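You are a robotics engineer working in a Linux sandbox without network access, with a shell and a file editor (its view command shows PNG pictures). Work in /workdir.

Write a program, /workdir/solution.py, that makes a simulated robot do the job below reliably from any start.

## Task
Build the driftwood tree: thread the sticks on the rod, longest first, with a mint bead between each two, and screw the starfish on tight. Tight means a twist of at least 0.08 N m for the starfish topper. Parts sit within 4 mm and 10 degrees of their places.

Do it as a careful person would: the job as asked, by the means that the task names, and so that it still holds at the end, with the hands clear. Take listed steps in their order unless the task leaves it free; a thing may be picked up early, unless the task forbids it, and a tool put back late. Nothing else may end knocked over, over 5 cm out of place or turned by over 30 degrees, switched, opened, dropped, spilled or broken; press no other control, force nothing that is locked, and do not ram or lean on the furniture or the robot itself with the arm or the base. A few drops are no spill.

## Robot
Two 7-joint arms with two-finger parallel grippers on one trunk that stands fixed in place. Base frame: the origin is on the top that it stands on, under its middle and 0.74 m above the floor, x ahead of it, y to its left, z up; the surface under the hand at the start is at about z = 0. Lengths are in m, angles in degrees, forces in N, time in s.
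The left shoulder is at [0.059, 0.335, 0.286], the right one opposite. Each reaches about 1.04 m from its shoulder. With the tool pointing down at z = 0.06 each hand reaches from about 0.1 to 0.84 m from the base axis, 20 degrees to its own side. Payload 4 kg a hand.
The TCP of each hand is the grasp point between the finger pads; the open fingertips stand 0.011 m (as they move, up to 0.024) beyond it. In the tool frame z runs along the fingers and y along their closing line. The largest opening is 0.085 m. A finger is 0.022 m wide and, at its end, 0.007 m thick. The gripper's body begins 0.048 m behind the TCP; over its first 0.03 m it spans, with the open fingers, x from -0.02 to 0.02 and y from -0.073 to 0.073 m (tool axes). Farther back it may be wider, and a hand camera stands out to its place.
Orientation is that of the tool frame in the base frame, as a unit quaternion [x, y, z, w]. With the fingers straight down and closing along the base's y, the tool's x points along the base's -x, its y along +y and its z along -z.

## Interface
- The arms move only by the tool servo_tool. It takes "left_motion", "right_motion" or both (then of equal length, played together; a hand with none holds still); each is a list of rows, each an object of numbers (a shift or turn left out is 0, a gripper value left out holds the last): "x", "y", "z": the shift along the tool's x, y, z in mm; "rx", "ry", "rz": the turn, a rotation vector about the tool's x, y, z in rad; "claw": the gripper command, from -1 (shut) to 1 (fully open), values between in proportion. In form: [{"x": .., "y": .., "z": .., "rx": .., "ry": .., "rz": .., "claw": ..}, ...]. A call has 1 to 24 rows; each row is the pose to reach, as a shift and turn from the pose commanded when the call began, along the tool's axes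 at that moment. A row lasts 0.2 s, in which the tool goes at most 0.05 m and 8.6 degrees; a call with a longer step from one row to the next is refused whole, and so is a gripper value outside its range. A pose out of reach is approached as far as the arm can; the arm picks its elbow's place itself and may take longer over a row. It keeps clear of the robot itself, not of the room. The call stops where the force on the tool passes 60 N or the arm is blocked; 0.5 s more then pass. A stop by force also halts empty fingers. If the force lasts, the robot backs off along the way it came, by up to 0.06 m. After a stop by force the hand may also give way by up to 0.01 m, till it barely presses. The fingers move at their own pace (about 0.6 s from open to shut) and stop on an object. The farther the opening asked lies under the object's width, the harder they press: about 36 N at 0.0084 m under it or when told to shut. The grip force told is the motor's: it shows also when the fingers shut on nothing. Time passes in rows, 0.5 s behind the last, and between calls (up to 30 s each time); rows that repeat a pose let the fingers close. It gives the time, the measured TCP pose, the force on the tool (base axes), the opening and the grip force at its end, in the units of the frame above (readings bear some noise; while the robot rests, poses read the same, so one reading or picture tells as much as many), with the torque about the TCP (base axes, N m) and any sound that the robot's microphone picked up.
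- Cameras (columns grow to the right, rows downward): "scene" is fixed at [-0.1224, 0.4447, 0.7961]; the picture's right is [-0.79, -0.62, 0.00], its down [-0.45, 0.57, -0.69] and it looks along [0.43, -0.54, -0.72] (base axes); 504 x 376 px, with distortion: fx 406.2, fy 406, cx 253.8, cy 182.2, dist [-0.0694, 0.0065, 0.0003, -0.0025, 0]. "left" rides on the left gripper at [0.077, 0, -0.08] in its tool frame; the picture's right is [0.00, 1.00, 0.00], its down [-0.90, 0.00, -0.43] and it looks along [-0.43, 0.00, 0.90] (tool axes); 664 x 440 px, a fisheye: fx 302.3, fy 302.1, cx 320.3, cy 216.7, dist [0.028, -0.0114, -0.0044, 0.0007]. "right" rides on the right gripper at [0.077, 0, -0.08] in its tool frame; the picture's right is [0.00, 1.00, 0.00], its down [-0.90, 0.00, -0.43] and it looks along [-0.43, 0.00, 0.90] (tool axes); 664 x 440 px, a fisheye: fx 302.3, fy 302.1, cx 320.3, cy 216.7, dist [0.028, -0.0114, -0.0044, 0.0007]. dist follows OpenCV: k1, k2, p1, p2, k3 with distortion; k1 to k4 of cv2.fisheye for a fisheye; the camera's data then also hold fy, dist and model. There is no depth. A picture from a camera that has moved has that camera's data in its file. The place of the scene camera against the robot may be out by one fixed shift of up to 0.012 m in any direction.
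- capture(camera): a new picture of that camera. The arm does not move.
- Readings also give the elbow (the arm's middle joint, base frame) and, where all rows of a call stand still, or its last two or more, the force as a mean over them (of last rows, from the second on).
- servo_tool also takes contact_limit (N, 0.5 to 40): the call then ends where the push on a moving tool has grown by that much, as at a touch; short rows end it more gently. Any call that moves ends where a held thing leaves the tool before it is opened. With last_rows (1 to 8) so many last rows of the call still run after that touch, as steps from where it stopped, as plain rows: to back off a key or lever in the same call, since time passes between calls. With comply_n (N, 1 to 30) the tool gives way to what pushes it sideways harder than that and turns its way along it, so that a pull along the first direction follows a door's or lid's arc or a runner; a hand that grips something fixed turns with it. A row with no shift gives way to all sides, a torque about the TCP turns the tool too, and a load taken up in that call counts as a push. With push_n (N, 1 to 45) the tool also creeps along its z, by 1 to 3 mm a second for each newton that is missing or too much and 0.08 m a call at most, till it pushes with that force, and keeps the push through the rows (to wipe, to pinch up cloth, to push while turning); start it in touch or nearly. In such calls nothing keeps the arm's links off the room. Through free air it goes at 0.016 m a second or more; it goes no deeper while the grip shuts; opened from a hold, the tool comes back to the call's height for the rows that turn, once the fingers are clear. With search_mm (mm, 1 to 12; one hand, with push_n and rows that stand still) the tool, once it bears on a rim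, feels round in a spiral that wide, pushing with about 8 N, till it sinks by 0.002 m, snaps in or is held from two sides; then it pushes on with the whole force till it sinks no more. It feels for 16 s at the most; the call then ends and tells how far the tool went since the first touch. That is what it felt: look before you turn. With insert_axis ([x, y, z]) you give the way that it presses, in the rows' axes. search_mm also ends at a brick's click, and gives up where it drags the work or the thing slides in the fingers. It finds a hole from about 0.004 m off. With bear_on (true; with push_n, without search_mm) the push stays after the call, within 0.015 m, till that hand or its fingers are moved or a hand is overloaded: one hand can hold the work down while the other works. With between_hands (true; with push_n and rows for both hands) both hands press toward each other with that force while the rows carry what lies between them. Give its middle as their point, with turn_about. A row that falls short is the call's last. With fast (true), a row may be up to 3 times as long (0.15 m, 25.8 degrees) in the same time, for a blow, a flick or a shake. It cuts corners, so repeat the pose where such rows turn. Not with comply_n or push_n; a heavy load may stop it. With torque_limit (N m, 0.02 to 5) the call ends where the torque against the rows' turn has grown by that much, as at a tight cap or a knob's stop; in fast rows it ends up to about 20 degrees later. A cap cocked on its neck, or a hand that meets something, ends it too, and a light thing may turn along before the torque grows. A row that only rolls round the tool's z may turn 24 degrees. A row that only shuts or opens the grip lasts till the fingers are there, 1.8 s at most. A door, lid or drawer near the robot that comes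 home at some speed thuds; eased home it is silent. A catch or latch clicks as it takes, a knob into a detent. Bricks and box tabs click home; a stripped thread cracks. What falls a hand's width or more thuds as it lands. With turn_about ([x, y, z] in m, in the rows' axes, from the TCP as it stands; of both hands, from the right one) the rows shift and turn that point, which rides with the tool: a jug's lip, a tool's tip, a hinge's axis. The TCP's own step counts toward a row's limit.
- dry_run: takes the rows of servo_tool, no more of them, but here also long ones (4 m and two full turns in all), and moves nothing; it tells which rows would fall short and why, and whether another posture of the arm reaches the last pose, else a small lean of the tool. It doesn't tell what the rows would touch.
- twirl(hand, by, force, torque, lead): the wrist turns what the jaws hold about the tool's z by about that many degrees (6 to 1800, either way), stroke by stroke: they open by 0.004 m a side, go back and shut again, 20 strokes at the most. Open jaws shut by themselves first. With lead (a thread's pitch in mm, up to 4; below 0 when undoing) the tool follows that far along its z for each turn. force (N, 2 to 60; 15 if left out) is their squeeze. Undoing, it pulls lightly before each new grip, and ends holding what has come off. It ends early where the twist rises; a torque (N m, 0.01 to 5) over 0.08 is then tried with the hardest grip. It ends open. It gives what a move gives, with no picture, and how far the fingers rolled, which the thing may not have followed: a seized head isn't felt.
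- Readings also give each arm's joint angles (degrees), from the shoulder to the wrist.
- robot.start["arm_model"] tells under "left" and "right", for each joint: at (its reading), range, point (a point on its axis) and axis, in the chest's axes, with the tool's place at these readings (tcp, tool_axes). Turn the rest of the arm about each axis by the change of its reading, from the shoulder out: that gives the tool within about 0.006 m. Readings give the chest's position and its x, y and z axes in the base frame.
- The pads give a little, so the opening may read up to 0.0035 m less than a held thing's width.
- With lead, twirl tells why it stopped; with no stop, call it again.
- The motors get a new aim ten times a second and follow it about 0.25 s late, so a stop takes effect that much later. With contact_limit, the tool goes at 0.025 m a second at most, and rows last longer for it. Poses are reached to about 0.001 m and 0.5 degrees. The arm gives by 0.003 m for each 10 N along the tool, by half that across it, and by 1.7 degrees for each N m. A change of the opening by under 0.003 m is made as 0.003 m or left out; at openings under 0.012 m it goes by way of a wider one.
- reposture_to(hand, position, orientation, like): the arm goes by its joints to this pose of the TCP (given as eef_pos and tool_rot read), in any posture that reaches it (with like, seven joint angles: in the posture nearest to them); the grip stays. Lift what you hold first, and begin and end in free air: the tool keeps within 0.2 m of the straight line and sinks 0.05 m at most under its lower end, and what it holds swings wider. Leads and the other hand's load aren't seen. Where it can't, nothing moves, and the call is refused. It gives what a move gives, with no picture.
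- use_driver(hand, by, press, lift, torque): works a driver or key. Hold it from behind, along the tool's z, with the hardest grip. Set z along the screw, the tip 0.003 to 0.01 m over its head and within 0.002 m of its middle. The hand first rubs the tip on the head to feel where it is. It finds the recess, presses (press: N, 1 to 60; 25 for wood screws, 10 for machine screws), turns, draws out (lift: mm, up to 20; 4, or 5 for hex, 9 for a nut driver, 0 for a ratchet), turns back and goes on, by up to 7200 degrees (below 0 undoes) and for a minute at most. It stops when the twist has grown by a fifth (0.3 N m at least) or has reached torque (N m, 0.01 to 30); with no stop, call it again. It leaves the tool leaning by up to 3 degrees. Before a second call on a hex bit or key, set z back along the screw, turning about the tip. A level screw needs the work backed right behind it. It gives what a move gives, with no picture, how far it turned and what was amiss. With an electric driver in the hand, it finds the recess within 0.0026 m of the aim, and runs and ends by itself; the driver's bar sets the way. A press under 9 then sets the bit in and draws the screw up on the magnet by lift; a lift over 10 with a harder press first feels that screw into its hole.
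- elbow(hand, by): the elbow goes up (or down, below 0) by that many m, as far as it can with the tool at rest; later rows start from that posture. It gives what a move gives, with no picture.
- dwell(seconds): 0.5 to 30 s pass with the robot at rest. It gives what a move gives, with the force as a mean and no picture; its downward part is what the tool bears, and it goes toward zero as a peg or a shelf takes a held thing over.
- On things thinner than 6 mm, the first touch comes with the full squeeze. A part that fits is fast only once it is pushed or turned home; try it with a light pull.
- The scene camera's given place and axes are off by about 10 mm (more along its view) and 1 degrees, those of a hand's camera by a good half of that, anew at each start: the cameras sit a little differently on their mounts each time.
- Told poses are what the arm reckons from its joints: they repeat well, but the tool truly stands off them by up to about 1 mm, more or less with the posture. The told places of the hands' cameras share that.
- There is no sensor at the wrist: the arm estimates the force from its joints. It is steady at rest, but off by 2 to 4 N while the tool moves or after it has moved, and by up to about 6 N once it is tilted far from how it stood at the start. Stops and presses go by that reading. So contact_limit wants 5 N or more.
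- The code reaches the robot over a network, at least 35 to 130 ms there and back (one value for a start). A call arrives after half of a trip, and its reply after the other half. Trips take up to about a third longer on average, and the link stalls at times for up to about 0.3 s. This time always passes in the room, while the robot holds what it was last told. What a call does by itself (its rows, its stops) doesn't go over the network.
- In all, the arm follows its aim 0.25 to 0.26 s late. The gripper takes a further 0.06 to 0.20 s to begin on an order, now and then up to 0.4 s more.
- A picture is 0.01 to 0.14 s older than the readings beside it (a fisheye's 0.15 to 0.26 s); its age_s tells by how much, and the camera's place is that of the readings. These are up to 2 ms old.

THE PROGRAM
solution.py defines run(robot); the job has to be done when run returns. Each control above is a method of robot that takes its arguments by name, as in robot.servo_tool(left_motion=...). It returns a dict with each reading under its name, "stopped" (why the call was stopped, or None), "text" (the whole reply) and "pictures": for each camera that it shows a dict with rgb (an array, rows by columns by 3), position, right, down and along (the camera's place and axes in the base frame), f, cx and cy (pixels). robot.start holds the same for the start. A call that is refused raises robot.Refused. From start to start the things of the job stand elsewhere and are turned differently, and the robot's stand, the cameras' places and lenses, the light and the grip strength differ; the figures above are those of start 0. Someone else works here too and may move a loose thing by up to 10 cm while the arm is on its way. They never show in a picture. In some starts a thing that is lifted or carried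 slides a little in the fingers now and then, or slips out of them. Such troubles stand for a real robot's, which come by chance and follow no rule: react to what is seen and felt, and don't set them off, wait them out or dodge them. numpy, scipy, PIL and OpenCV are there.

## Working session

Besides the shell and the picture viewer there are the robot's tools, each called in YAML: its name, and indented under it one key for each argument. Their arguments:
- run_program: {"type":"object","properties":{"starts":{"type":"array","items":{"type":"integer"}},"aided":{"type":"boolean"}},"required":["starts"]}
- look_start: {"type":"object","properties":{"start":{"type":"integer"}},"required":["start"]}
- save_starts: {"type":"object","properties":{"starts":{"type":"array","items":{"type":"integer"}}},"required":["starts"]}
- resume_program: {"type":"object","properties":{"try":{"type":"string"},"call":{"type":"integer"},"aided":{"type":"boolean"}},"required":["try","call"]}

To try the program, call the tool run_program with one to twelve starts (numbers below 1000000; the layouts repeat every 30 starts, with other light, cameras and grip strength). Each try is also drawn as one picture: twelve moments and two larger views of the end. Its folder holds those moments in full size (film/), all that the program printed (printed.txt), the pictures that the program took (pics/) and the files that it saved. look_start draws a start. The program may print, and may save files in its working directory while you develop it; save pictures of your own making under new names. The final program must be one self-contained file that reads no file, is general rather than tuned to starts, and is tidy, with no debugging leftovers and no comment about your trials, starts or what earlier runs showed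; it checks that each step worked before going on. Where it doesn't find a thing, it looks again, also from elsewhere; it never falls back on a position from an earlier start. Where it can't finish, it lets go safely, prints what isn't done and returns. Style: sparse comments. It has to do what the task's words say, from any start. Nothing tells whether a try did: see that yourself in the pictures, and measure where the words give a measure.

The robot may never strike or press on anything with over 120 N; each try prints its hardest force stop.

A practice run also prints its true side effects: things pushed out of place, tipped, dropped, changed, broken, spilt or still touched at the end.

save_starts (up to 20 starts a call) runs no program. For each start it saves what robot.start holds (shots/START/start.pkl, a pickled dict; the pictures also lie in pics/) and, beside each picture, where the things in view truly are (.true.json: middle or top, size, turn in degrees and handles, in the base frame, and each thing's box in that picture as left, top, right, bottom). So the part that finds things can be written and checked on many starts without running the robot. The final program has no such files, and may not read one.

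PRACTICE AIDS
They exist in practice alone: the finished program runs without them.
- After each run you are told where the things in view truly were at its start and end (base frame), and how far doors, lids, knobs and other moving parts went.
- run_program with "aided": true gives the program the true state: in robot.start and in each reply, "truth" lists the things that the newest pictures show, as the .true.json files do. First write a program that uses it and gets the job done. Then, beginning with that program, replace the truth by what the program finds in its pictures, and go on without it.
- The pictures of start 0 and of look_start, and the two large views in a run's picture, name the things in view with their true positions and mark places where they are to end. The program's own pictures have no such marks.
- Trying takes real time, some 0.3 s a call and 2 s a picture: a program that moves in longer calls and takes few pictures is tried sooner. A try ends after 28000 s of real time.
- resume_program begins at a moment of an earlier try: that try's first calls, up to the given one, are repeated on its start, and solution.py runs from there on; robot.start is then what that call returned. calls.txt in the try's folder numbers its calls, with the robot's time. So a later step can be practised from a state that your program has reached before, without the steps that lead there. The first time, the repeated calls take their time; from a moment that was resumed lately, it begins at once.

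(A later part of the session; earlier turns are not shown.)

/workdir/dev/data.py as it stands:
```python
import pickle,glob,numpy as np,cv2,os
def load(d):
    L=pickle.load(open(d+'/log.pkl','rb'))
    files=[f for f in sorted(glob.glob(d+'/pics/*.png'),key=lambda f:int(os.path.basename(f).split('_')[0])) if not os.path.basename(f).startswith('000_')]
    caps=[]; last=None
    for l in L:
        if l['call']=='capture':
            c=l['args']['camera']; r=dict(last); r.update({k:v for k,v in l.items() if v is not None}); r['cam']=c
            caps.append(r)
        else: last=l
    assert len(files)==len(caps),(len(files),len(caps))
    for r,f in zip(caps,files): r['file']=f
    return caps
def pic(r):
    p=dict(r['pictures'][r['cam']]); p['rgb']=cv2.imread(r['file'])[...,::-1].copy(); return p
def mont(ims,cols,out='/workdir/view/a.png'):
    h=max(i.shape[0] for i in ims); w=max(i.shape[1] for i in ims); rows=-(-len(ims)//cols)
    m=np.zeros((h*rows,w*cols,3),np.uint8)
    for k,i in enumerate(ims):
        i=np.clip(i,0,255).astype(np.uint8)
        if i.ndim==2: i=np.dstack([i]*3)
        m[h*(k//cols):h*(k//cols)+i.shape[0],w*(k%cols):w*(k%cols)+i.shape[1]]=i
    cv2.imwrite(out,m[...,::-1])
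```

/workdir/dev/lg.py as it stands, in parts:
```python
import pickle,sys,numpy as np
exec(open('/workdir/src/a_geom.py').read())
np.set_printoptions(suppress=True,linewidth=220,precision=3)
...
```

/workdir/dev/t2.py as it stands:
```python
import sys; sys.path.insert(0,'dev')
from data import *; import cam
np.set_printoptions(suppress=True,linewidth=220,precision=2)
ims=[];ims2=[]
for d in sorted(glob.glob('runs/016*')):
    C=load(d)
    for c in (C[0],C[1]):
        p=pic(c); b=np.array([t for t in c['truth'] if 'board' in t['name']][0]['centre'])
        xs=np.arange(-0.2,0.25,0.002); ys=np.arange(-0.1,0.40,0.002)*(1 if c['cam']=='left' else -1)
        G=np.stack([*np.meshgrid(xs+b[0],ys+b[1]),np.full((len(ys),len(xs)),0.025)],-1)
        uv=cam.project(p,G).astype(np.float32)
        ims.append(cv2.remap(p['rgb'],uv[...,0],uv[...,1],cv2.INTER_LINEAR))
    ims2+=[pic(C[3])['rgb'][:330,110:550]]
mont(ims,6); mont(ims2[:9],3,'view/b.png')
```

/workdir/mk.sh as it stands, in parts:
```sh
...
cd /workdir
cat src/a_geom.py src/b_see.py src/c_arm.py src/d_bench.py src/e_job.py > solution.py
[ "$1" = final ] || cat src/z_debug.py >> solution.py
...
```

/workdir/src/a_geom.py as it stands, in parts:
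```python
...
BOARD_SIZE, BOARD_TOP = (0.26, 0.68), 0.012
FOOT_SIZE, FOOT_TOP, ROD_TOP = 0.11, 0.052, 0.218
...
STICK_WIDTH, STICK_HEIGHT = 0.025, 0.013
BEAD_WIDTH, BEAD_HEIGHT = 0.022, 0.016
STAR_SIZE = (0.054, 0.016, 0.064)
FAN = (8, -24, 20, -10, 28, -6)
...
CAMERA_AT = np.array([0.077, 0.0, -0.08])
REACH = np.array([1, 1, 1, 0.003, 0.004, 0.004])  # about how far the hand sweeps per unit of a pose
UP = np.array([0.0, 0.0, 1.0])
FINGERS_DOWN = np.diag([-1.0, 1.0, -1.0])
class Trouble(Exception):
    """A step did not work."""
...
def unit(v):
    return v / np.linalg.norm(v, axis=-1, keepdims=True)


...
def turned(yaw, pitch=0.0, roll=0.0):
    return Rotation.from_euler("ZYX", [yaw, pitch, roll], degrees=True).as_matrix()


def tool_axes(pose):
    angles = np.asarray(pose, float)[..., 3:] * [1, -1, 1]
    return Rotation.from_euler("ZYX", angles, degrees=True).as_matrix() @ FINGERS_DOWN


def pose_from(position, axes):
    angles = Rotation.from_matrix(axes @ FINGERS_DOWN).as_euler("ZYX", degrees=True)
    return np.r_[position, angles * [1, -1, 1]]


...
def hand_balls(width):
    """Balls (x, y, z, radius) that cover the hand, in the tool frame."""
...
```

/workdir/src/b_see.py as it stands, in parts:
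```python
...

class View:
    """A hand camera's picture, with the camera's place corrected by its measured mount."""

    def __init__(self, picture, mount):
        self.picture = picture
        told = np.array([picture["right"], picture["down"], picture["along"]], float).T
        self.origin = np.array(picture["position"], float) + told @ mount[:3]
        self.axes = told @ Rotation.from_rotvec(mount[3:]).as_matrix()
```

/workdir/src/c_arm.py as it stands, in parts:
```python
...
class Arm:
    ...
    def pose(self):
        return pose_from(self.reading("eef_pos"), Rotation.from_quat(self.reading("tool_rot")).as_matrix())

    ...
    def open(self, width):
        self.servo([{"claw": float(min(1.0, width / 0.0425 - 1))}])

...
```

View /workdir/view/a.png

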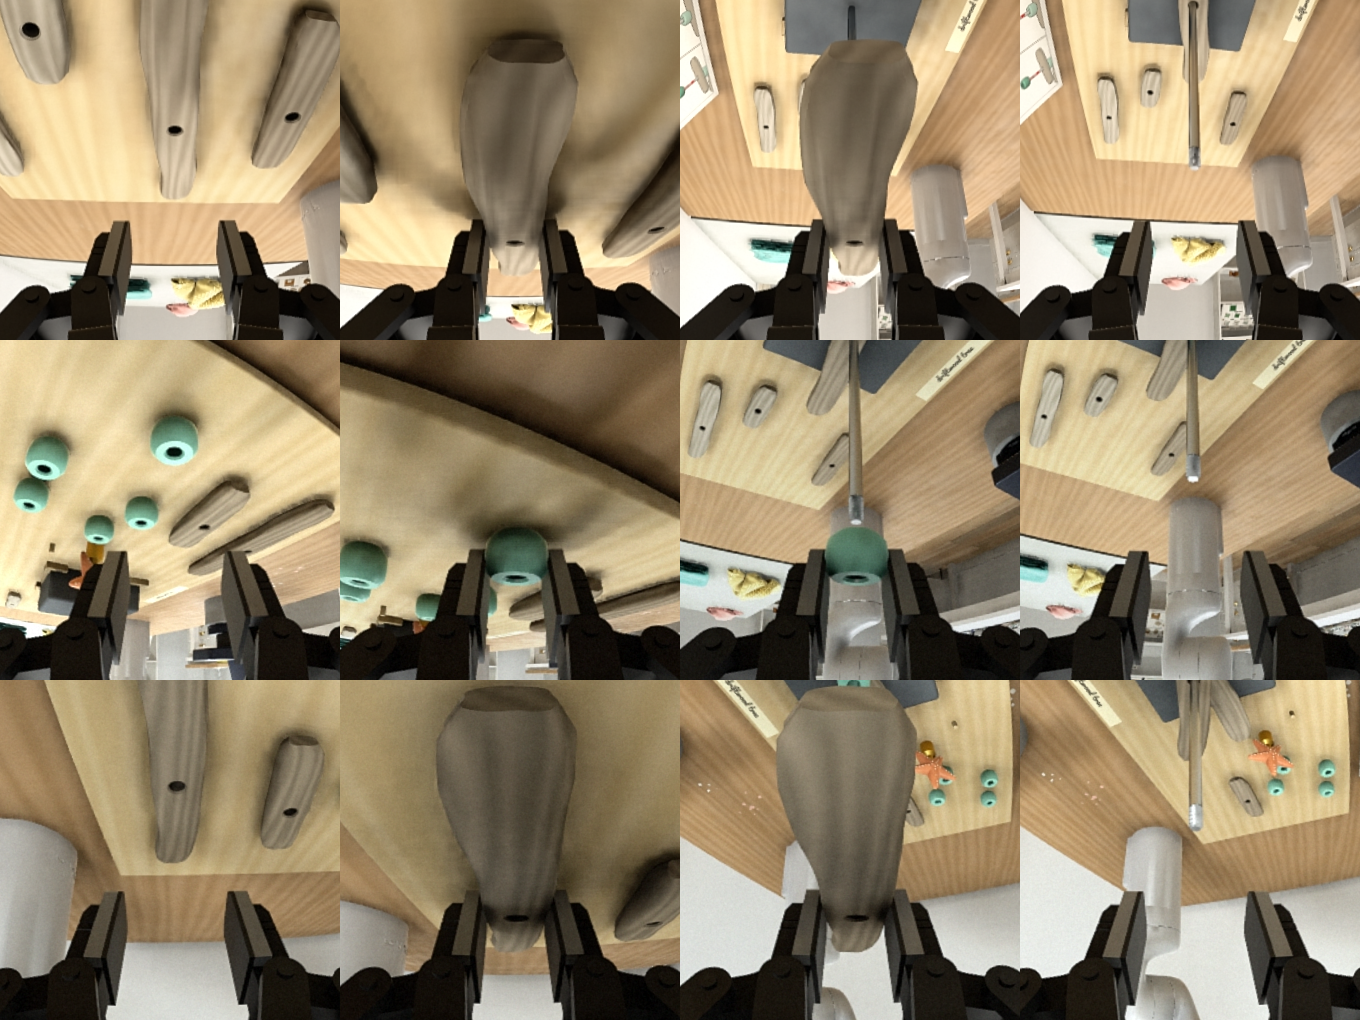

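View /workdir/view/b.png

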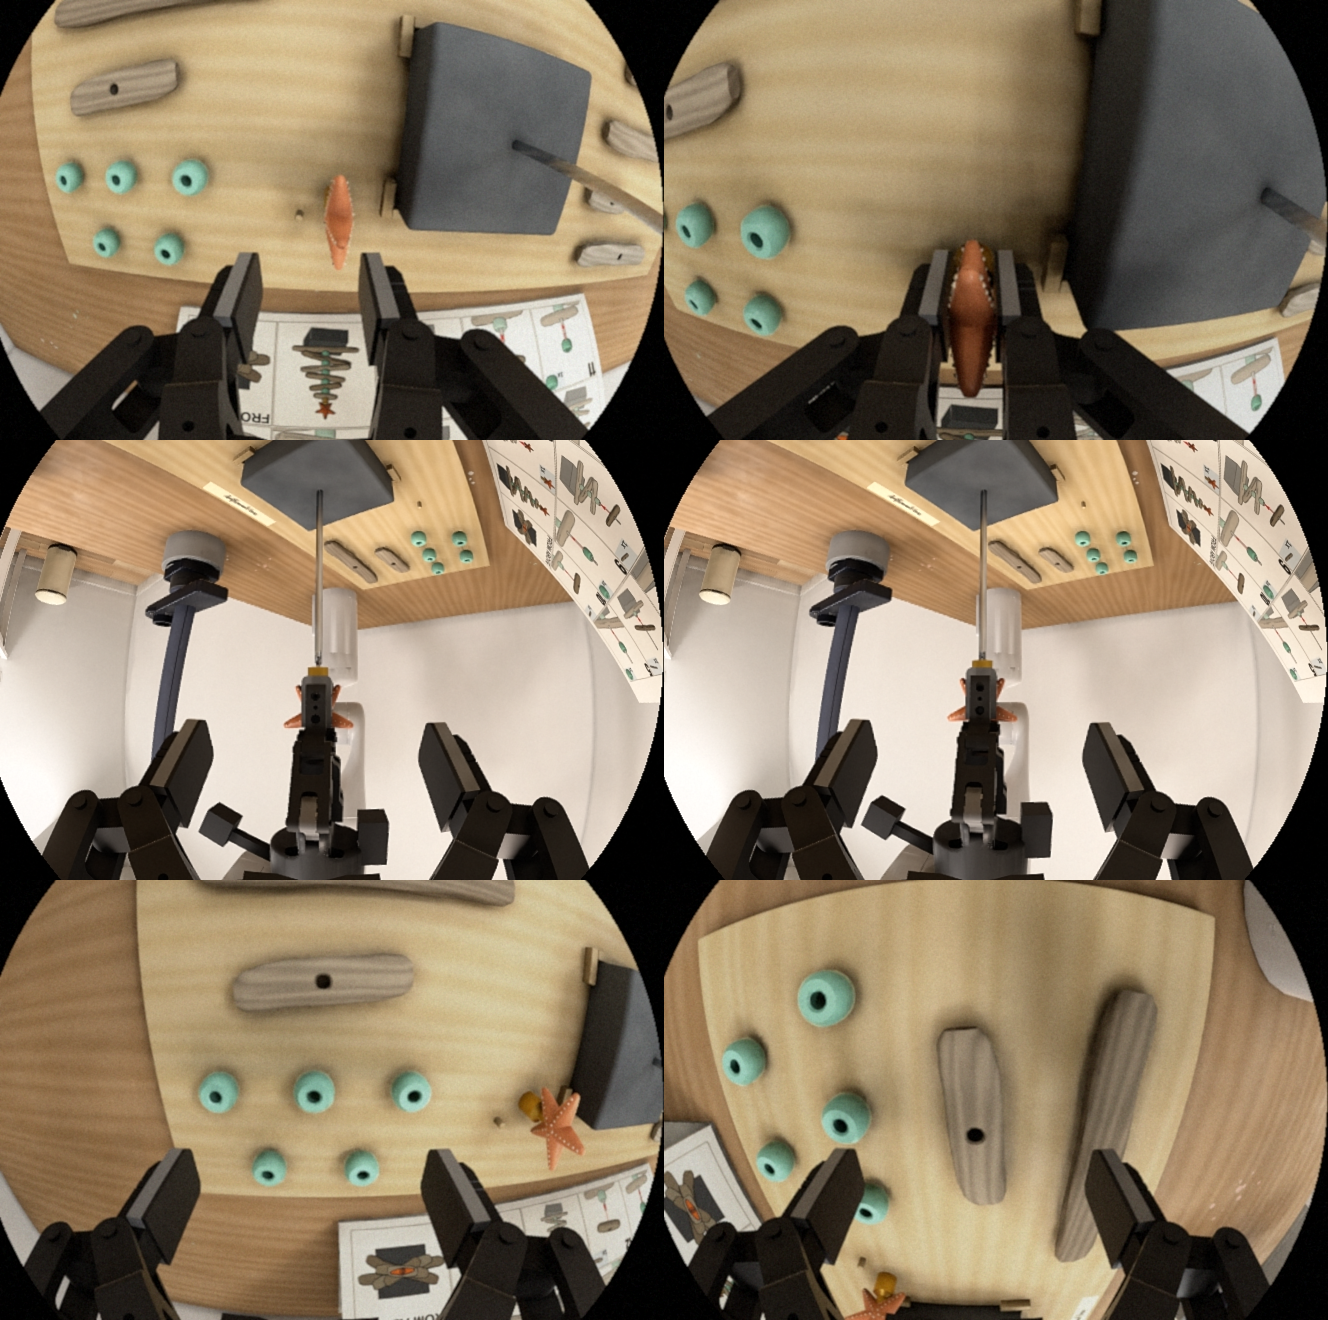

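```bash
cd /workdir; cat >> dev/data.py <<'EOF'
import json
def layout(d):
    s=int(d.rstrip('/').split('start')[-1])%30; T={}
    for f in glob.glob(f'/workdir/shots/{s}/pics/*.true.json'):
        for t in json.load(open(f))['things']: T[tuple(t['centre'])]=t
    return list(T.values())
def named(T,k): return [t for t in T if k in t['name']]
EOF
sed -i "s/\[t for t in c\['truth'\] if 'board' in t\['name'\]\]\[0\]/named(layout(d),'board')[0]/" dev/t2.py; python3 dev/t2.py && echo ok
```

```text
ok
```

View /workdir/view/a.png

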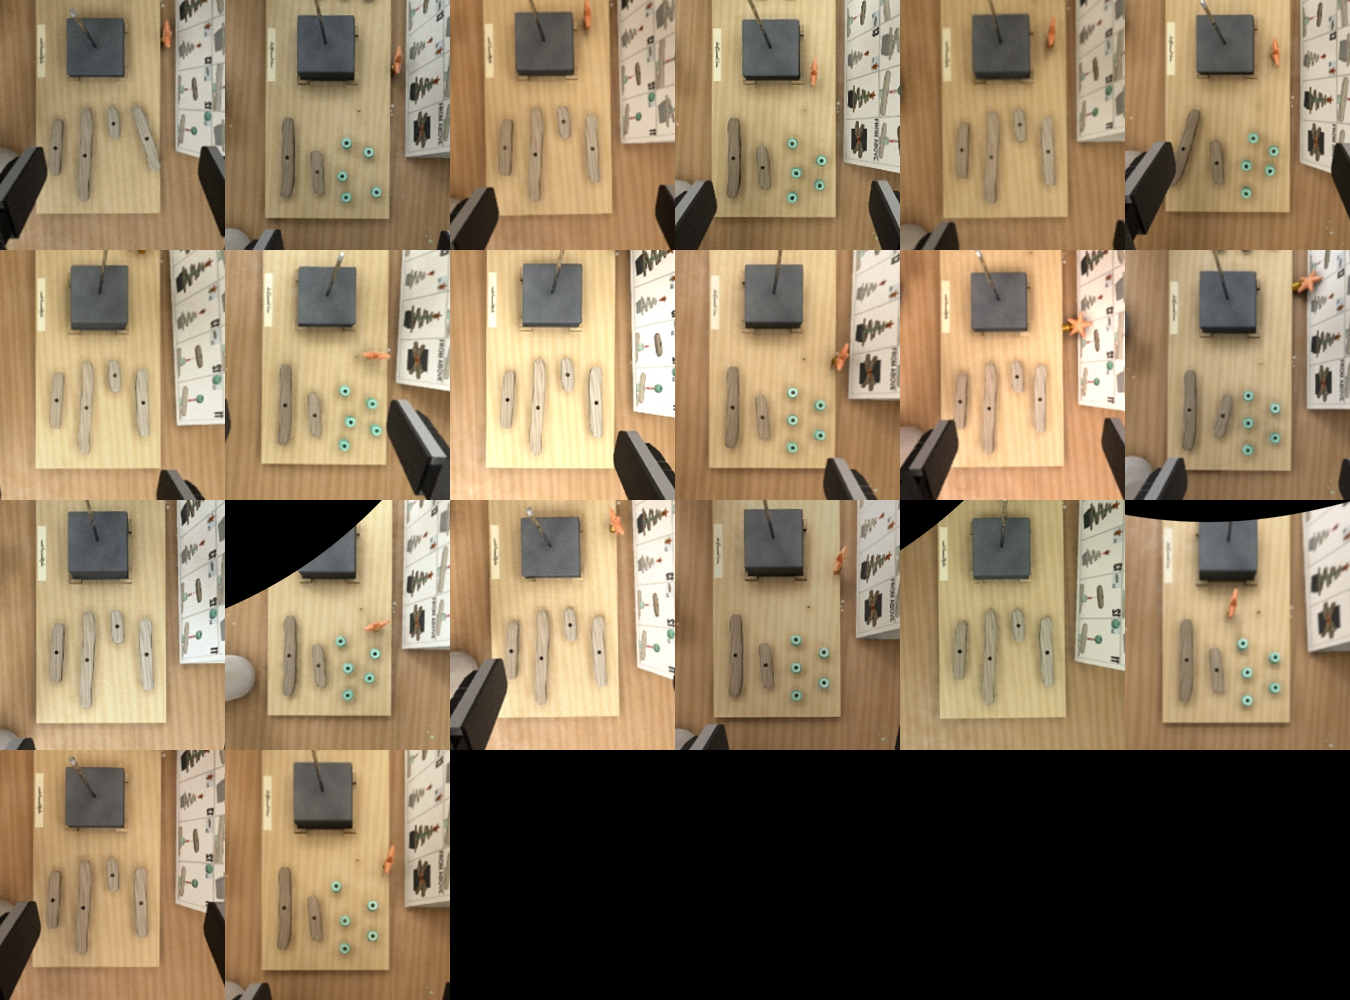

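View /workdir/view/b.png

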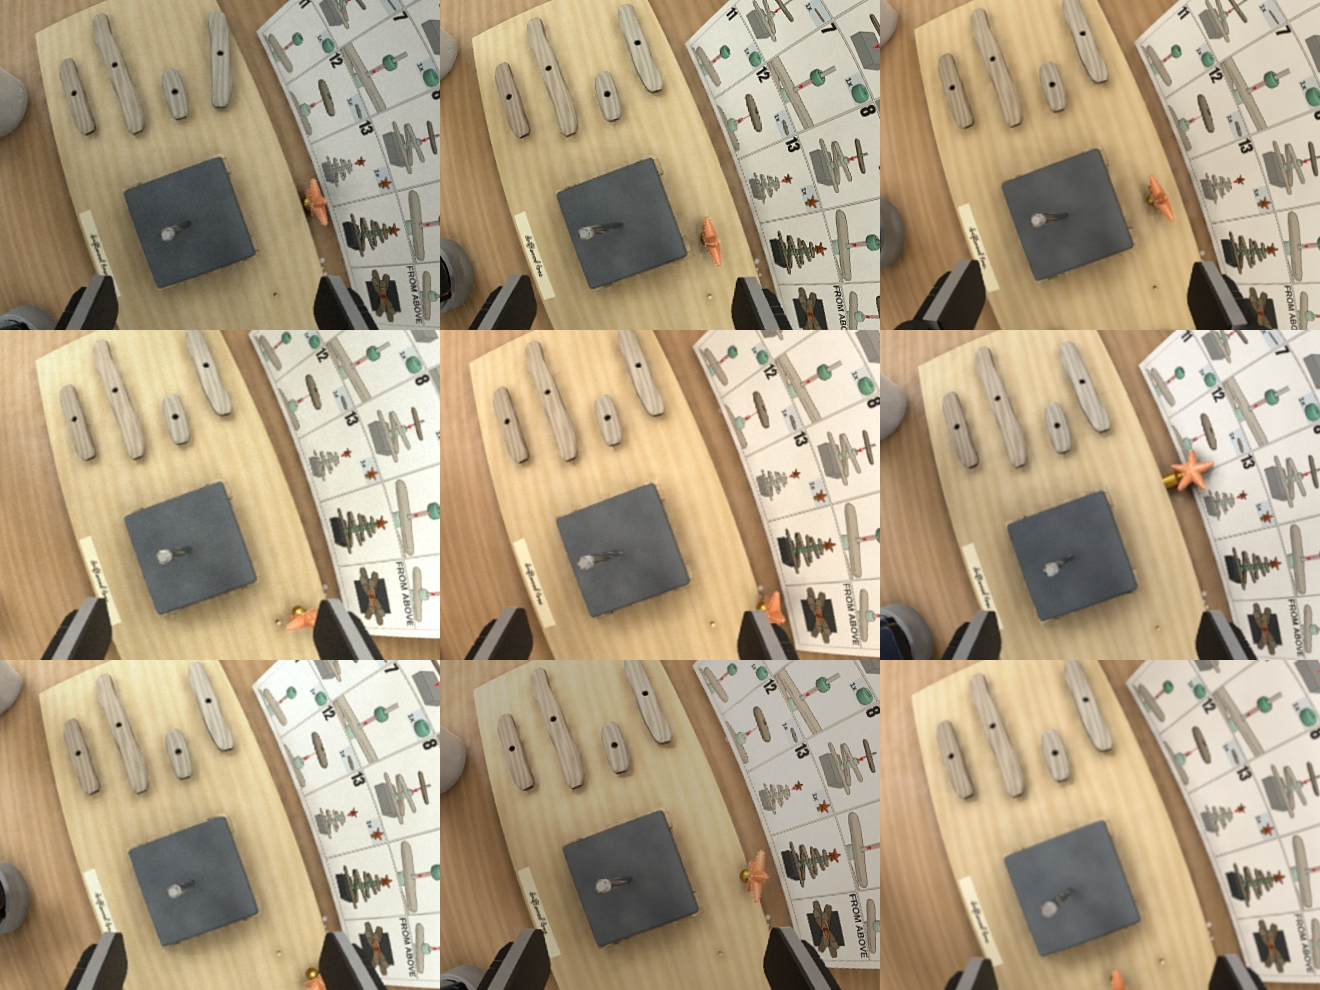

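```bash
cd /workdir; python3 - <<'EOF'
s=open('src/b_see.py').read()
s=s[:s.index("class View")]+'''class View:
    """A hand camera's picture. The arm's measured mount corrects the camera's told place."""

    def __init__(self, picture, arm):
        self.picture, self.arm = picture, arm
        self.width = arm.width
        self.told = np.array([picture["right"], picture["down"], picture["along"]], float).T
        tool = self.told @ CAMERA_AXES.T
        self.pose = pose_from(np.array(picture["position"]) - tool @ CAMERA_AT, tool)
        rgb = np.asarray(picture["rgb"], np.float32)
        smooth = np.log(cv2.GaussianBlur(rgb, (0, 0), 0.8) + 4)
        # Brightness, redness and blueness, all as logarithms.
        self.tones = np.dstack([np.log(rgb.mean(2) + 12), smooth[..., 0] - smooth[..., 1], smooth[..., 2] - smooth[..., 1]])

    @property
    def origin(self):
        return np.array(self.picture["position"]) + self.told @ self.arm.mount[:3]

    @property
    def axes(self):
        return self.told @ Rotation.from_rotvec(self.arm.mount[3:]).as_matrix()

    def stretch(self, angle):
        return 1 + sum(k * angle ** (2 * i + 2) for i, k in enumerate(self.picture["dist"]))

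    def pixels(self, points):
        p = self.picture
        c = (points - self.origin) @ self.axes
        radius = np.hypot(c[..., :1], c[..., 1:2]) + 1e-12
        angle = np.minimum(np.arctan2(radius, c[..., 2:]), 1.4)
        return [p["cx"], p["cy"]] + c[..., :2] / radius * angle * self.stretch(angle) * [p["f"], p["fy"]]

    def on_level(self, point, z):
        """Where the line of sight through a point meets a height."""
        ray = point - self.origin
        return self.origin + ray * (z - self.origin[2]) / ray[2]

    def sample(self, image, points):
        uv = self.pixels(points).astype(np.float32)
        return cv2.remap(image, uv[..., 0], uv[..., 1], cv2.INTER_LINEAR)

    def unhidden(self):
        """1 where the picture shows the room, 0 on the fingers and outside the lens."""
        p = self.picture
        mask = np.zeros(self.tones.shape[:2], np.float32)
        cv2.circle(mask, (int(p["cx"]), int(p["cy"])), int(1.08 * p["f"]), 1, -1)
        balls = hand_balls(self.width)
        balls = balls[balls[:, 2] > -0.075]
        centres = self.pose[:3] + balls[:, :3] @ tool_axes(self.pose).T
        radii = p["f"] * (balls[:, 3] + 0.003) / np.linalg.norm(centres - self.origin, axis=1)
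        for (u, v), radius in zip(self.pixels(centres), radii):
            cv2.circle(mask, (int(u), int(v)), int(radius), 0, -1)
        return mask

    def balance(self, middle):
        """Makes the tones relative to the board's."""
        points = grid([*middle, BOARD_TOP], BOARD_SIZE[0] / 2 - 0.015, BOARD_SIZE[1] / 2 - 0.015, 0.004)
        shown = self.sample(self.unhidden(), points) > 0.99
        shown &= abs(points[..., :2] - middle).max(-1) > FOOT_SIZE / 2 + 0.015
        tones = self.sample(self.tones, points)[shown]
        if len(tones) > 200:
            yellow = tones[:, 1] + tones[:, 2]
            self.arm.board_tone = np.median(tones[abs(yellow - np.percentile(yellow, 30)) < 0.05], 0)
        self.tones = self.tones - self.arm.board_tone.astype(np.float32)
        return self


def grid(centre, half_x, half_y, step, axes=np.eye(3)):
    """Points of a plane; x runs along the columns."""
    x, y = (np.arange(-round(half / step), round(half / step) + 1) * step for half in (half_x, half_y))
    return np.asarray(centre) + x[None, :, None] * axes[:, 0] + y[:, None, None] * axes[:, 1]


def summit(score, points, at=None):
    """The point of a grid where a score peaks, between the cells."""
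    row, col = at or np.array(np.unravel_index(score[1:-1, 1:-1].argmax(), score[1:-1, 1:-1].shape)) + 1
    point = points[row, col].copy()
    for r, c in ((1, 0), (0, 1)):
        before, peak, after = score[row - r, col - c], score[row, col], score[row + r, col + c]
        offset = (after - before) / (2 * max(2 * peak - before - after, 1e-9))
        point += np.clip(offset, -1, 1) * (points[row + r, col + c] - points[row, col])
    return point, float(score[row, col])


def disc_contrast(image, radius):
    """How much darker than its rim a disc (radius in cells) is, everywhere."""
    reach = int(1.5 * radius) + 1
    far = np.hypot(*np.mgrid[-reach:reach + 1, -reach:reach + 1]) / radius
    used = (far > 0.4) & (far < 1.5)
    kernel = np.clip((far - 1) / 0.15, -1, 1)
    kernel = (kernel - kernel[used].mean()) * used
    return cv2.filter2D(image, -1, 2 * kernel / abs(kernel).sum())


def find_foot(view):
    """The middle of the slate's top and how surely it was seen."""
    step = 0.002
    points = grid([0.35, 0, FOOT_TOP], 0.25, 0.4, step)
    tones = view.sample(view.tones, points)
    shown = view.sample(view.unhidden(), points) > 0.99
    wood = np.median(tones[shown & (tones[..., 2] < np.median(tones[shown, 2]))], 0)
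    slate = shown & (tones[..., 0] < wood[0] - 0.12) & (tones[..., 2] > wood[2] + 0.25)
    board = shown & (tones[..., 2] < wood[2] + 0.2)
    side = round(FOOT_SIZE / step)
    slate, board = slate.astype(np.float32), board.astype(np.float32)
    rim = (cv2.blur(board, (side + 30,) * 2) * (side + 30) ** 2 - cv2.blur(board, (side,) * 2) * side ** 2)
    rim /= (side + 30) ** 2 - side ** 2
    centre, score = summit(cv2.blur(slate, (side,) * 2) * rim, points)
    near = (slate > 0) & (abs(points - centre).max(-1) < FOOT_SIZE / 2 + 0.012)
    if score < 0.45:
        return None, 0.0
    low, high = np.percentile(points[near], (1, 99), axis=0)
    # A side wall may show toward the camera, so there the far edge counts.
    half = 0.49 * FOOT_SIZE
    centre = np.where(view.origin < low, high - half, np.where(view.origin > high, low + half, (low + high) / 2))
    return np.r_[centre[:2], FOOT_TOP], score


def find_rod_tip(view, near):
    step = 0.0002
    points = grid([*near, ROD_TOP], 0.008, 0.008, step)
    score = -disc_contrast(view.sample(view.tones, points)[..., 0], 0.0028 / step)
    return summit(score[25:-25, 25:-25], points[25:-25, 25:-25])


def is_mint(tones):
    return (tones[..., 1] < -0.2) & (tones[..., 1] + tones[..., 2] < 0.14) & (tones[..., 0] > -1.2)


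def find_holes(view, centre, half_x, half_y, z=BOARD_TOP + STICK_HEIGHT):
    """Dark round spots on a level, each with whether mint lies round it."""
    step = 0.0005
    points = grid([*centre, z], half_x + 0.01, half_y + 0.01, step)
    tones = view.sample(view.tones, points)
    shown = view.sample(view.unhidden(), points) > 0.99
    score = disc_contrast(tones[..., 0], HOLE / 2 / step)
    peaks = (score == cv2.dilate(score, np.ones((21, 21)))) & (score > 0.15)
    turns = np.linspace(0, 2 * np.pi, 16, endpoint=False)
    ring = np.round(0.0065 / step * np.array([np.sin(turns), np.cos(turns)])).astype(int)
    holes = []
    for row, col in np.argwhere(peaks[20:-20, 20:-20]) + 20:
        rim = tones[row + ring[0], col + ring[1]]
        dark = tones[row - 3:row + 4, col - 3:col + 4, 0].mean()
        light = np.median(rim[:, 0])
        if shown[row + ring[0], col + ring[1]].all() and rim[:, 0].min() - dark > max(0.3, 0.6 * (light - dark)):
            holes.append((summit(score, points, (row, col))[0], bool(np.median(rim[:, 1]) < -0.12)))
    return holes


def adjust(arm, sightings, heights):
    """Fits the camera's mount and some points of known height to sightings (view, point's index, pixel)."""
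    def misses(x):
        arm.mount = x[:6] / 1000
        points = x[6:].reshape(-1, 3) / 1000
        seen = [view.pixels(points[[k for v, k, _ in sightings if v is view]]) for view in views]
        return np.r_[(np.concatenate(seen) - wanted).ravel(), x[:6] / 25, (points[:, 2] - heights) * 500]

    views = list(dict.fromkeys(view for view, _, _ in sightings))
    wanted = np.array([v.pixels(point) for view in views for v, _, point in sightings if v is view])
    guess = [np.mean([point for _, i, point in sightings if i == k], 0) for k in range(len(heights))]
    fit = least_squares(misses, 1000 * np.r_[arm.mount, np.ravel(guess)], loss="soft_l1", f_scale=0.4)
    error = float(np.median(abs(misses(fit.x)[:wanted.size])))
    return fit.x[6:].reshape(-1, 3) / 1000, error


def calibrate(arm, views):
    """Measures the camera's mount and the rod's place from views over the rod and over the parts."""
    over = [(view, find_foot(view)[0]) for view in views]
    over = [(view, foot) for view, foot in over if foot is not None and abs(foot - view.origin)[:2].max() < 0.05]
    if len(over) < 3:
        raise Trouble(f"the {arm.name} camera does not show the slate foot")
    middle = adjust(arm, [(view, 0, foot) for view, foot in over], [FOOT_TOP])[0][0, :2]
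    for reach in (0.018, 0.006):
        sightings, points = [], [np.r_[middle, ROD_TOP]]
        for view, _ in over:
            near = find_foot(view)[0][:2]
            tip, score = find_rod_tip(view, near)
            if reach < 0.01 and score > 0.08:
                sightings.append((view, 0, tip))
            elif reach > 0.01:
                sightings.append((view, 0, np.r_[near, FOOT_TOP]))
                points[0][2] = FOOT_TOP
        for view in views:
            for hole, mint in find_holes(view, middle, BOARD_SIZE[0] / 2 - 0.01, BOARD_SIZE[1] / 2):
                hole = view.on_level(hole, BOARD_TOP + (BEAD_HEIGHT if mint else STICK_HEIGHT))
                if unit(view.origin - hole)[2] < 0.74:
                    continue
                apart = np.linalg.norm(np.array(points) - hole, axis=1)
                if apart.min() > reach:
                    points.append(hole)
                sightings.append((view, int(apart.argmin()) if apart.min() <= reach else len(apart), hole))
        points, error = adjust(arm, sightings, np.array(points)[:, 2])
        middle = points[0, :2]
    arm.rod = middle
    return points, error, sightings


'''
open('src/b_see.py','w').write(s)
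s=open('src/a_geom.py').read()
s=s.replace("UP = np.array","CAMERA_AXES = Rotation.from_euler(\"xyz\", [-25.5, 0, 90], degrees=True).as_matrix()\nUP = np.array").replace("STAR_SIZE =","HOLE = 0.008\nSTAR_SIZE =")
open('src/a_geom.py','w').write(s)
EOF
cat >> dev/data.py <<'EOF'
class FakeArm:
    def __init__(s,name): s.name=name; s.mount=np.zeros(6); s.width=0.085; s.board_tone=np.zeros(3); s.rod=None
def src(*names): return ''.join(open(f).read() for n in names for f in sorted(glob.glob(f'/workdir/src/{n}*.py')))
np.set_printoptions(suppress=True,linewidth=220,precision=2)
EOF
cat > dev/t3.py <<'EOF'
import sys; sys.path.insert(0,'dev')
from data import *; exec(src('a','b'))
ims=[]; M={}
for d in sorted(glob.glob('runs/016*')):
    C=load(d); T=layout(d); b=np.array(named(T,'board')[0]['centre'][:2])
    H=np.array([[*t['centre'][:2],t['foot_top_z'][1]] for t in named(T,'stick')+named(T,'bead')])
    for h in ('left','right'):
        arm=FakeArm(h); cs=[c for c in C if c['cam']==h]; V=[View(pic(c),arm) for c in cs]
        f,s=find_foot(V[0])
        dp=np.array([v.pose-pose_from(c[h+'_eef_pos'],Rotation.from_quat(c[h+'_tool_rot']).as_matrix()) for v,c in zip(V,cs)]).mean(0)*[1000,1000,1000,1,1,1]
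        for v in V: v.balance(b)
        t0=time.time(); P,e,S=calibrate(arm,V); M[d,h]=arm.mount,arm.rod
        E=np.array([p-H[np.linalg.norm(H-p,axis=1).argmin()] for p in P[1:]])*1000
        print(d[-2:],h[0],None if f is None else np.round((f[:2]-b)*1000),round(s,2),'mount',np.round(arm.mount*1000,1),'rod',np.round((P[0]-[*b,ROD_TOP])*1000,1),'foot',np.round((np.mean([find_foot(v)[0][:2] for v in V[1:]],0)-b)*1000,1),'e',round(e,2),len(P),len(S),np.round(np.median(E,0),1),np.round(abs(E).max(),1),'tips',np.round(np.std([s[2] for s in S if s[1]==0],0)[:2]*1000,2),round(time.time()-t0,1))
        for v in V[1:]:
            G=grid([*arm.rod,ROD_TOP],0.008,0.008,0.0002); im=v.sample(v.picture['rgb'],G); cv2.circle(im,(40,40),15,(255,0,0),1); ims.append(im)
print(dp)
mont(ims,16); pickle.dump(M,open('dev/mounts.pkl','wb'))
EOF
python3 dev/t3.py
```

```text
32 l [-2.  4.] 0.86 mount [-3.6  0.5 -8.1 -5.4 -4.4  3.9] rod [-1.5 -0.1 -2.4] foot [-2.5  0.3] e 0.14 10 38 [-2.   0.8  0.1] 3.3 tips [0.62 0.5 ] 1.6
32 r [ 6. -6.] 0.84 mount [-3.8 -1.9 -6.5 -6.1  5.3 -5.2] rod [-0.1  0.1 -0.6] foot [-0.3  0. ] e 0.13 12 44 [ 0.2 -0.  -0. ] 1.4 tips [0.43 0.92] 1.6
39 l [-4. -0.] 0.9 mount [ -1.2   4.9  -2.3  -4.6 -13.3 -17. ] rod [ 1.1 -1.3 -1.2] foot [ 0.7 -1.2] e 0.07 11 36 [ 1.4 -1.3 -0. ] 77.5 tips [0.32 0.4 ] 1.5
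39 r [ -2. -10.] 0.88 mount [ 7.4 -1.7 -6.6 -1.9 -0.7 -1.3] rod [ 0.8  0.4 -1.9] foot [-0.  -0.3] e 0.11 12 47 [ 0.6 -0.5  0. ] 1.7 tips [0.59 0.61] 1.5
41 l [8. 6.] 0.89 mount [  1.1  -0.4  -4.8  -6.3   8.7 -13.3] rod [ 1.7 -0.4 -0.5] foot [ 1.7 -0.7] e 0.11 12 42 [ 2.4 -0.9 -0.1] 77.4 tips [0.29 0.55] 1.6
41 r [6. 2.] 0.87 mount [ 2.8  5.  -4.6 -6.7 -8.3  1.1] rod [ 0.6  0.9 -0.5] foot [-0.   0.3] e 0.16 12 46 [ 0.1  0.2 -0.1] 1.0 tips [0.9 0.9] 1.6
42 l [-5.  8.] 0.89 mount [ 0.1  2.1 -3.9  1.1 -3.8 -1.4] rod [-1.1  0.4 -1. ] foot [-2.   0.6] e 0.08 12 39 [-1.5  1.2  0. ] 71.7 tips [0.51 0.56] 1.4
42 r [ 1. -2.] 0.9 mount [ -2.2   1.7  -2.5  -4.8   5.6 -10.7] rod [-0.1  0.7 -0.4] foot [0.2 0. ] e 0.14 12 45 [ 0.6  0.6 -0.1] 1.5 tips [0.88 0.78] 1.4
44 l [ 1. -2.] 0.94 mount [-1.2 -2.1  7.4 -8.6  1.6  5.1] rod [ 0.8  0.3 -2.5] foot [0.5 0.3] e 0.06 12 39 [0.6 0.3 0. ] 149.1 tips [0.56 0.47] 1.4
44 r [-6. -2.] 0.86 mount [ 6.  -2.6 -0.3 -7.9  3.1 -3.5] rod [ 1.3  1.9 -0.9] foot [1.3 1.3] e 0.14 14 46 [ 1.6  0.  -0.1] 117.9 tips [0.96 0.76] 1.5
48 l [ 6. 14.] 0.84 mount [ -1.    0.7 -13.9   7.8  -3.   -9.3] rod [ 1.2 -0.5 -2.8] foot [ 1.5 -0.2] e 0.08 12 43 [ 1.3 -0.2  0. ] 2.5 tips [0.44 0.62] 1.4
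48 r [ 12. -16.] 0.89 mount [-3.6 -2.7 -6.3  5.3 -2.4 -5.3] rod [ 0.9 -0.4 -2.9] foot [ 0.5 -0.5] e 0.09 12 48 [ 0.6 -0.7  0. ] 2.0 tips [0.63 0.96] 1.4
49 l [-0.  2.] 0.89 mount [-1.5 -1.8 14.   7.2  4.2 -1.8] rod [ 0.6 -0.3 -1.7] foot [-0.  0.] e 0.08 10 37 [ 0.1  0.1 -0. ] 1.0 tips [0.68 0.75] 1.4
49 r None 0.0 mount [-6.9 -0.5 -8.9 -5.2  4.6 -4.5] rod [-0.2  0.5 -1.6] foot [-0.3  0.5] e 0.09 13 47 [-0.3  0.8  0.1] 77.0 tips [0.7  0.28] 1.5Traceback (most recent call last):
  File "/workdir/dev/t3.py", line 14, in <module>
    print(d[-2:],h[0],None if f is None else np.round((f[:2]-b)*1000),round(s,2),'mount',np.round(arm.mount*1000,1),'rod',np.round((P[0]-[*b,ROD_TOP])*1000,1),'foot',np.round((np.mean([find_foot(v)[0][:2] for v in V[1:]],0)-b)*1000,1),'e',round(e,2),len(P),len(S),np.round(np.median(E,0),1),np.round(abs(E).max(),1),'tips',np.round(np.std([s[2] for s in S if s[1]==0],0)[:2]*1000,2),round(time.time()-t0,1))
                                                                                                                                                                                         ~~~~~~~~~~~~~~~^^^^
TypeError: 'NoneType' object is not subscriptable
```

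```bash
cd /workdir; python3 - <<'EOF'
s=open('src/b_see.py').read()
old=s[s.index("def find_foot"):s.index("def is_mint")]
new='''def find_foot(view):
    """The middle of the slate's top: a square, darker and bluer than what lies on its four sides."""
    step = 0.002
    points = grid([0.35, 0, FOOT_TOP], 0.28, 0.4, step)
    tones = view.sample(view.tones, points)
    shown = view.sample(view.unhidden(), points)
    side = round(FOOT_SIZE / step)

    def contrast(image):
        sides = [np.roll(cv2.blur(image, size), way * (side // 2 + 10), axis)
                 for axis, size in enumerate(((side, 19), (19, side))) for way in (1, -1)]
        return np.clip(cv2.blur(image, (side, side)) - np.max(sides, 0), 0, None)

    score = np.sqrt(contrast(tones[..., 2]) * contrast(-tones[..., 0])) * (cv2.blur(shown, (side + 10,) * 2) > 0.99)
    centre, sureness = summit(score, points)
    if sureness < 0.2:
        return None
    for yaw in (0, 90):
        edges = []
        for way in (turned(yaw), turned(yaw + 180)):
            strip = grid(centre + way[:, 0] * FOOT_SIZE / 2, 0.014, 0.03, 0.00025, way)
            profile = view.sample(view.tones, strip).mean(0) @ [1, 0, -1]
            rise = np.convolve(np.gradient(profile), np.hanning(9), "same")
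            weight = np.clip(rise - rise.max() / 2, 0, None)
            # Where the camera sees a side wall, that edge is not the top's.
            if (view.origin - centre) @ way[:, 0] < FOOT_SIZE / 2:
                edges.append(weight @ strip.mean(0) / weight.sum() - way[:, 0] * FOOT_SIZE / 2)
        centre = np.mean(edges, 0)
    return centre


def find_rod_tip(view, near):
    step = 0.0002
    points = grid([*near, ROD_TOP], 0.008, 0.008, step)
    score = -disc_contrast(view.sample(view.tones, points)[..., 0], 0.0028 / step)
    return summit(score[25:-25, 25:-25], points[25:-25, 25:-25])


'''
s=s.replace(old,new)
old=s[s.index("def calibrate"):]
new='''def calibrate(arm, views):
    """Measures the camera's mount and the rod's place from views over the rod and over the parts."""
    def feet():
        found = [(view, 0, find_foot(view)) for view in views]
        return [s for s in found if s[2] is not None and abs(s[2] - s[0].origin)[:2].max() < FOOT_SIZE / 2]

    if len(feet()) < 3:
        raise Trouble(f"the {arm.name} camera does not show the slate foot")
    points, error = adjust(arm, feet(), [FOOT_TOP])
    for reach in (0.018, 0.006):
        sightings, points = feet(), [np.r_[points[0, :2], FOOT_TOP]]
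        for view in views:
            for hole, mint in find_holes(view, points[0][:2], BOARD_SIZE[0] / 2 - 0.01, BOARD_SIZE[1] / 2):
                hole = view.on_level(hole, BOARD_TOP + (BEAD_HEIGHT if mint else STICK_HEIGHT))
                if unit(view.origin - hole)[2] < 0.74:
                    continue
                apart = np.linalg.norm(np.array(points) - hole, axis=1)
                if apart.min() > reach:
                    points.append(hole)
                sightings.append((view, int(apart.argmin()) if apart.min() <= reach else len(apart), hole))
        points, error = adjust(arm, sightings, np.array(points)[:, 2])
    arm.rod = points[0, :2]
    return points, error, sightings


'''
s=s.replace(old,new)
open('src/b_see.py','w').write(s)
s=open('dev/t3.py').read()
s=s.replace("f,s=find_foot(V[0])","f=find_foot(V[0])").replace("round(s,2),","").replace("'foot',np.round((np.mean([find_foot(v)[0][:2] for v in V[1:]],0)-b)*1000,1)","'tip-rod',np.round((np.mean([find_rod_tip(v,arm.rod)[0][:2] for v in V[1:]],0)-arm.rod)*1000,1)").replace("np.round(abs(E).max(),1)","[np.round((p[:2]-b)*1000) for p,x in zip(P[1:],E) if abs(x).max()>5]")
open('dev/t3.py','w').write(s)
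EOF
python3 dev/t3.py
```

```text
32 l [-5.  0.] mount [-2.8  0.3 -8.2 -6.2 -6.2  4.2] rod [  -2.5    0.3 -166.3] tip-rod [ 0.8 -0.8] e 0.13 10 38 [-2.1  0.9  0.1] [] tips [0.37 0.2 ] 2.0
32 r [ 6. -6.] mount [-2.5 -1.5 -6.6 -4.7  1.8 -4.7] rod [   0.2   -0.1 -166.2] tip-rod [ 0.1 -0.1] e 0.11 12 44 [-0.1  0.2  0. ] [] tips [0.15 0.22] 1.9
39 l [-7. -4.] mount [ -0.7   5.6  -2.5  -3.1 -14.4 -16.5] rod [   0.9   -1.3 -166.4] tip-rod [-0.2  0.1] e 0.08 11 36 [ 1.3 -1.3  0. ] [array([  66., -108.])] tips [0.7 0.2] 1.9
39 r [-3. -7.] mount [ 8.3 -0.7 -6.5  0.4 -3.5 -0.6] rod [   0.1   -0.7 -166.3] tip-rod [0.7 0.5] e 0.09 12 47 [ 0.2 -0.4  0. ] [] tips [0.25 0.2 ] 1.8
41 l [6. 3.] mount [  1.5   0.5  -5.   -4.2   8.2 -13.1] rod [   1.3   -0.8 -166.5] tip-rod [0.1 0.6] e 0.1 12 42 [ 2.3 -1.2 -0. ] [array([  68., -107.])] tips [0.88 0.3 ] 1.8
41 r [4. 5.] mount [  4.5   5.9  -4.8  -4.7 -12.9   1.9] rod [   0.     0.1 -166.5] tip-rod [ 1.  -0.1] e 0.15 12 46 [-0.4  0.2 -0.1] [] tips [0.54 0.43] 1.8
42 l [-4.  5.] mount [ 0.4  2.4 -3.8  1.8 -4.3 -1.4] rod [  -1.6    0.6 -166.3] tip-rod [ 0.4 -0.4] e 0.06 12 39 [-1.6  1.1  0. ] [array([  96., -114.])] tips [0.3  0.12] 1.7
42 r [0. 1.] mount [-0.9  2.4 -2.6 -3.1  1.7 -8.3] rod [   0.1    0.2 -166.2] tip-rod [ 0.2 -0.1] e 0.13 12 45 [-0.   0.8 -0.1] [] tips [0.28 0.2 ] 1.9
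44 l [ 1. -5.] mount [-1.  -1.8  7.5 -7.9  1.2  4.9] rod [   0.5    0.1 -166.4] tip-rod [0.1 0.1] e 0.06 12 39 [0.5 0.3 0. ] [array([  64., -109.]), array([-58., -36.])] tips [0.34 0.15] 1.6
44 r [-6. -1.] mount [ 7.3 -1.2 -0.3 -4.4 -1.1 -2.1] rod [   1.3    0.7 -166.3] tip-rod [0.3 0.3] e 0.11 13 45 [ 1.3  0.2 -0. ] [array([-57.,  33.])] tips [0.22 0.22] 1.6
48 l [ 4. 12.] mount [ -1.    1.2 -13.6   8.9  -2.7  -9.3] rod [   1.3   -0.6 -166.4] tip-rod [-0.2  0.1] e 0.08 12 43 [ 1.3 -0.1  0. ] [] tips [0.3  0.31] 1.7
48 r [  8. -13.] mount [-2.9 -2.2 -6.1  6.5 -4.5 -4.7] rod [   0.8   -1.1 -166.3] tip-rod [0.2 0.7] e 0.08 12 48 [ 0.4 -0.6  0. ] [] tips [0.32 0.19] 1.7
49 l [-2. -3.] mount [-2.3 -1.6 13.9  7.6  6.3 -2.2] rod [   0.5    0.1 -166.4] tip-rod [0.5 0. ] e 0.1 10 37 [0.3 0.  0.1] [] tips [0.27 0.27] 1.6
49 r None mount [-6.4 -0.3 -8.8 -4.5  3.3 -4.1] rod [  -0.2    0.2 -166.2] tip-rod [0.3 0.1] e 0.08 12 48 [-0.3  0.8  0.1] [] tips [0.27 0.07] 1.6
53 l [ 4. -1.] mount [  4.3  -2.6   4.4  -9.3   6.4 -17.7] rod [  -1.4   -0.  -166.3] tip-rod [0.3 0.1] e 0.11 10 41 [-1.3  0.3  0. ] [] tips [0.32 0.15] 1.5
53 r None mount [-2.2  3.8  4.7 -2.  -2.4  6.4] rod [  -1.    -0.2 -166.4] tip-rod [ 0.5 -0. ] e 0.05 14 47 [-1.3  0.4  0. ] [array([  63., -118.]), array([57., 32.])] tips [0.34 0.18] 1.7
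57 l [1. 3.] mount [  4.2  -2.   -0.7   3.1  -1.2 -11.5] rod [  -1.2   -0.4 -166.2] tip-rod [ 0.2 -0.3] e 0.08 13 43 [-1.5  0.5  0. ] [array([   1., -109.]), array([  60., -108.])] tips [0.27 0.09] 1.7
57 r None mount [-5.8 -6.5  5.3 -0.6  3.3  5.4] rod [  -1.7    0.  -166.2] tip-rod [0.6 0.4] e 0.1 14 49 [-1.3  0.7 -0.1] [array([  62., -120.]), array([   4., -108.])] tips [0.15 0.12] 1.8
59 l [-7. -1.] mount [ -3.2   0.5   2.5  -1.  -14.7   1.7] rod [   1.5    0.6 -166.5] tip-rod [0.  0.9] e 0.13 12 42 [ 3.1  0.4 -0. ] [array([  69., -109.])] tips [0.52 0.34] 1.8
59 r [-1. -1.] mount [0.2 1.1 3.5 3.2 3.4 1.9] rod [   0.3    0.8 -166.5] tip-rod [ 0.8 -0.9] e 0.13 13 44 [ 0.6  0.2 -0.2] [array([-57., -38.])] tips [0.55 0.41] 1.9
[-0.4  -0.13 -0.3   0.08  0.09 -0.05]
```

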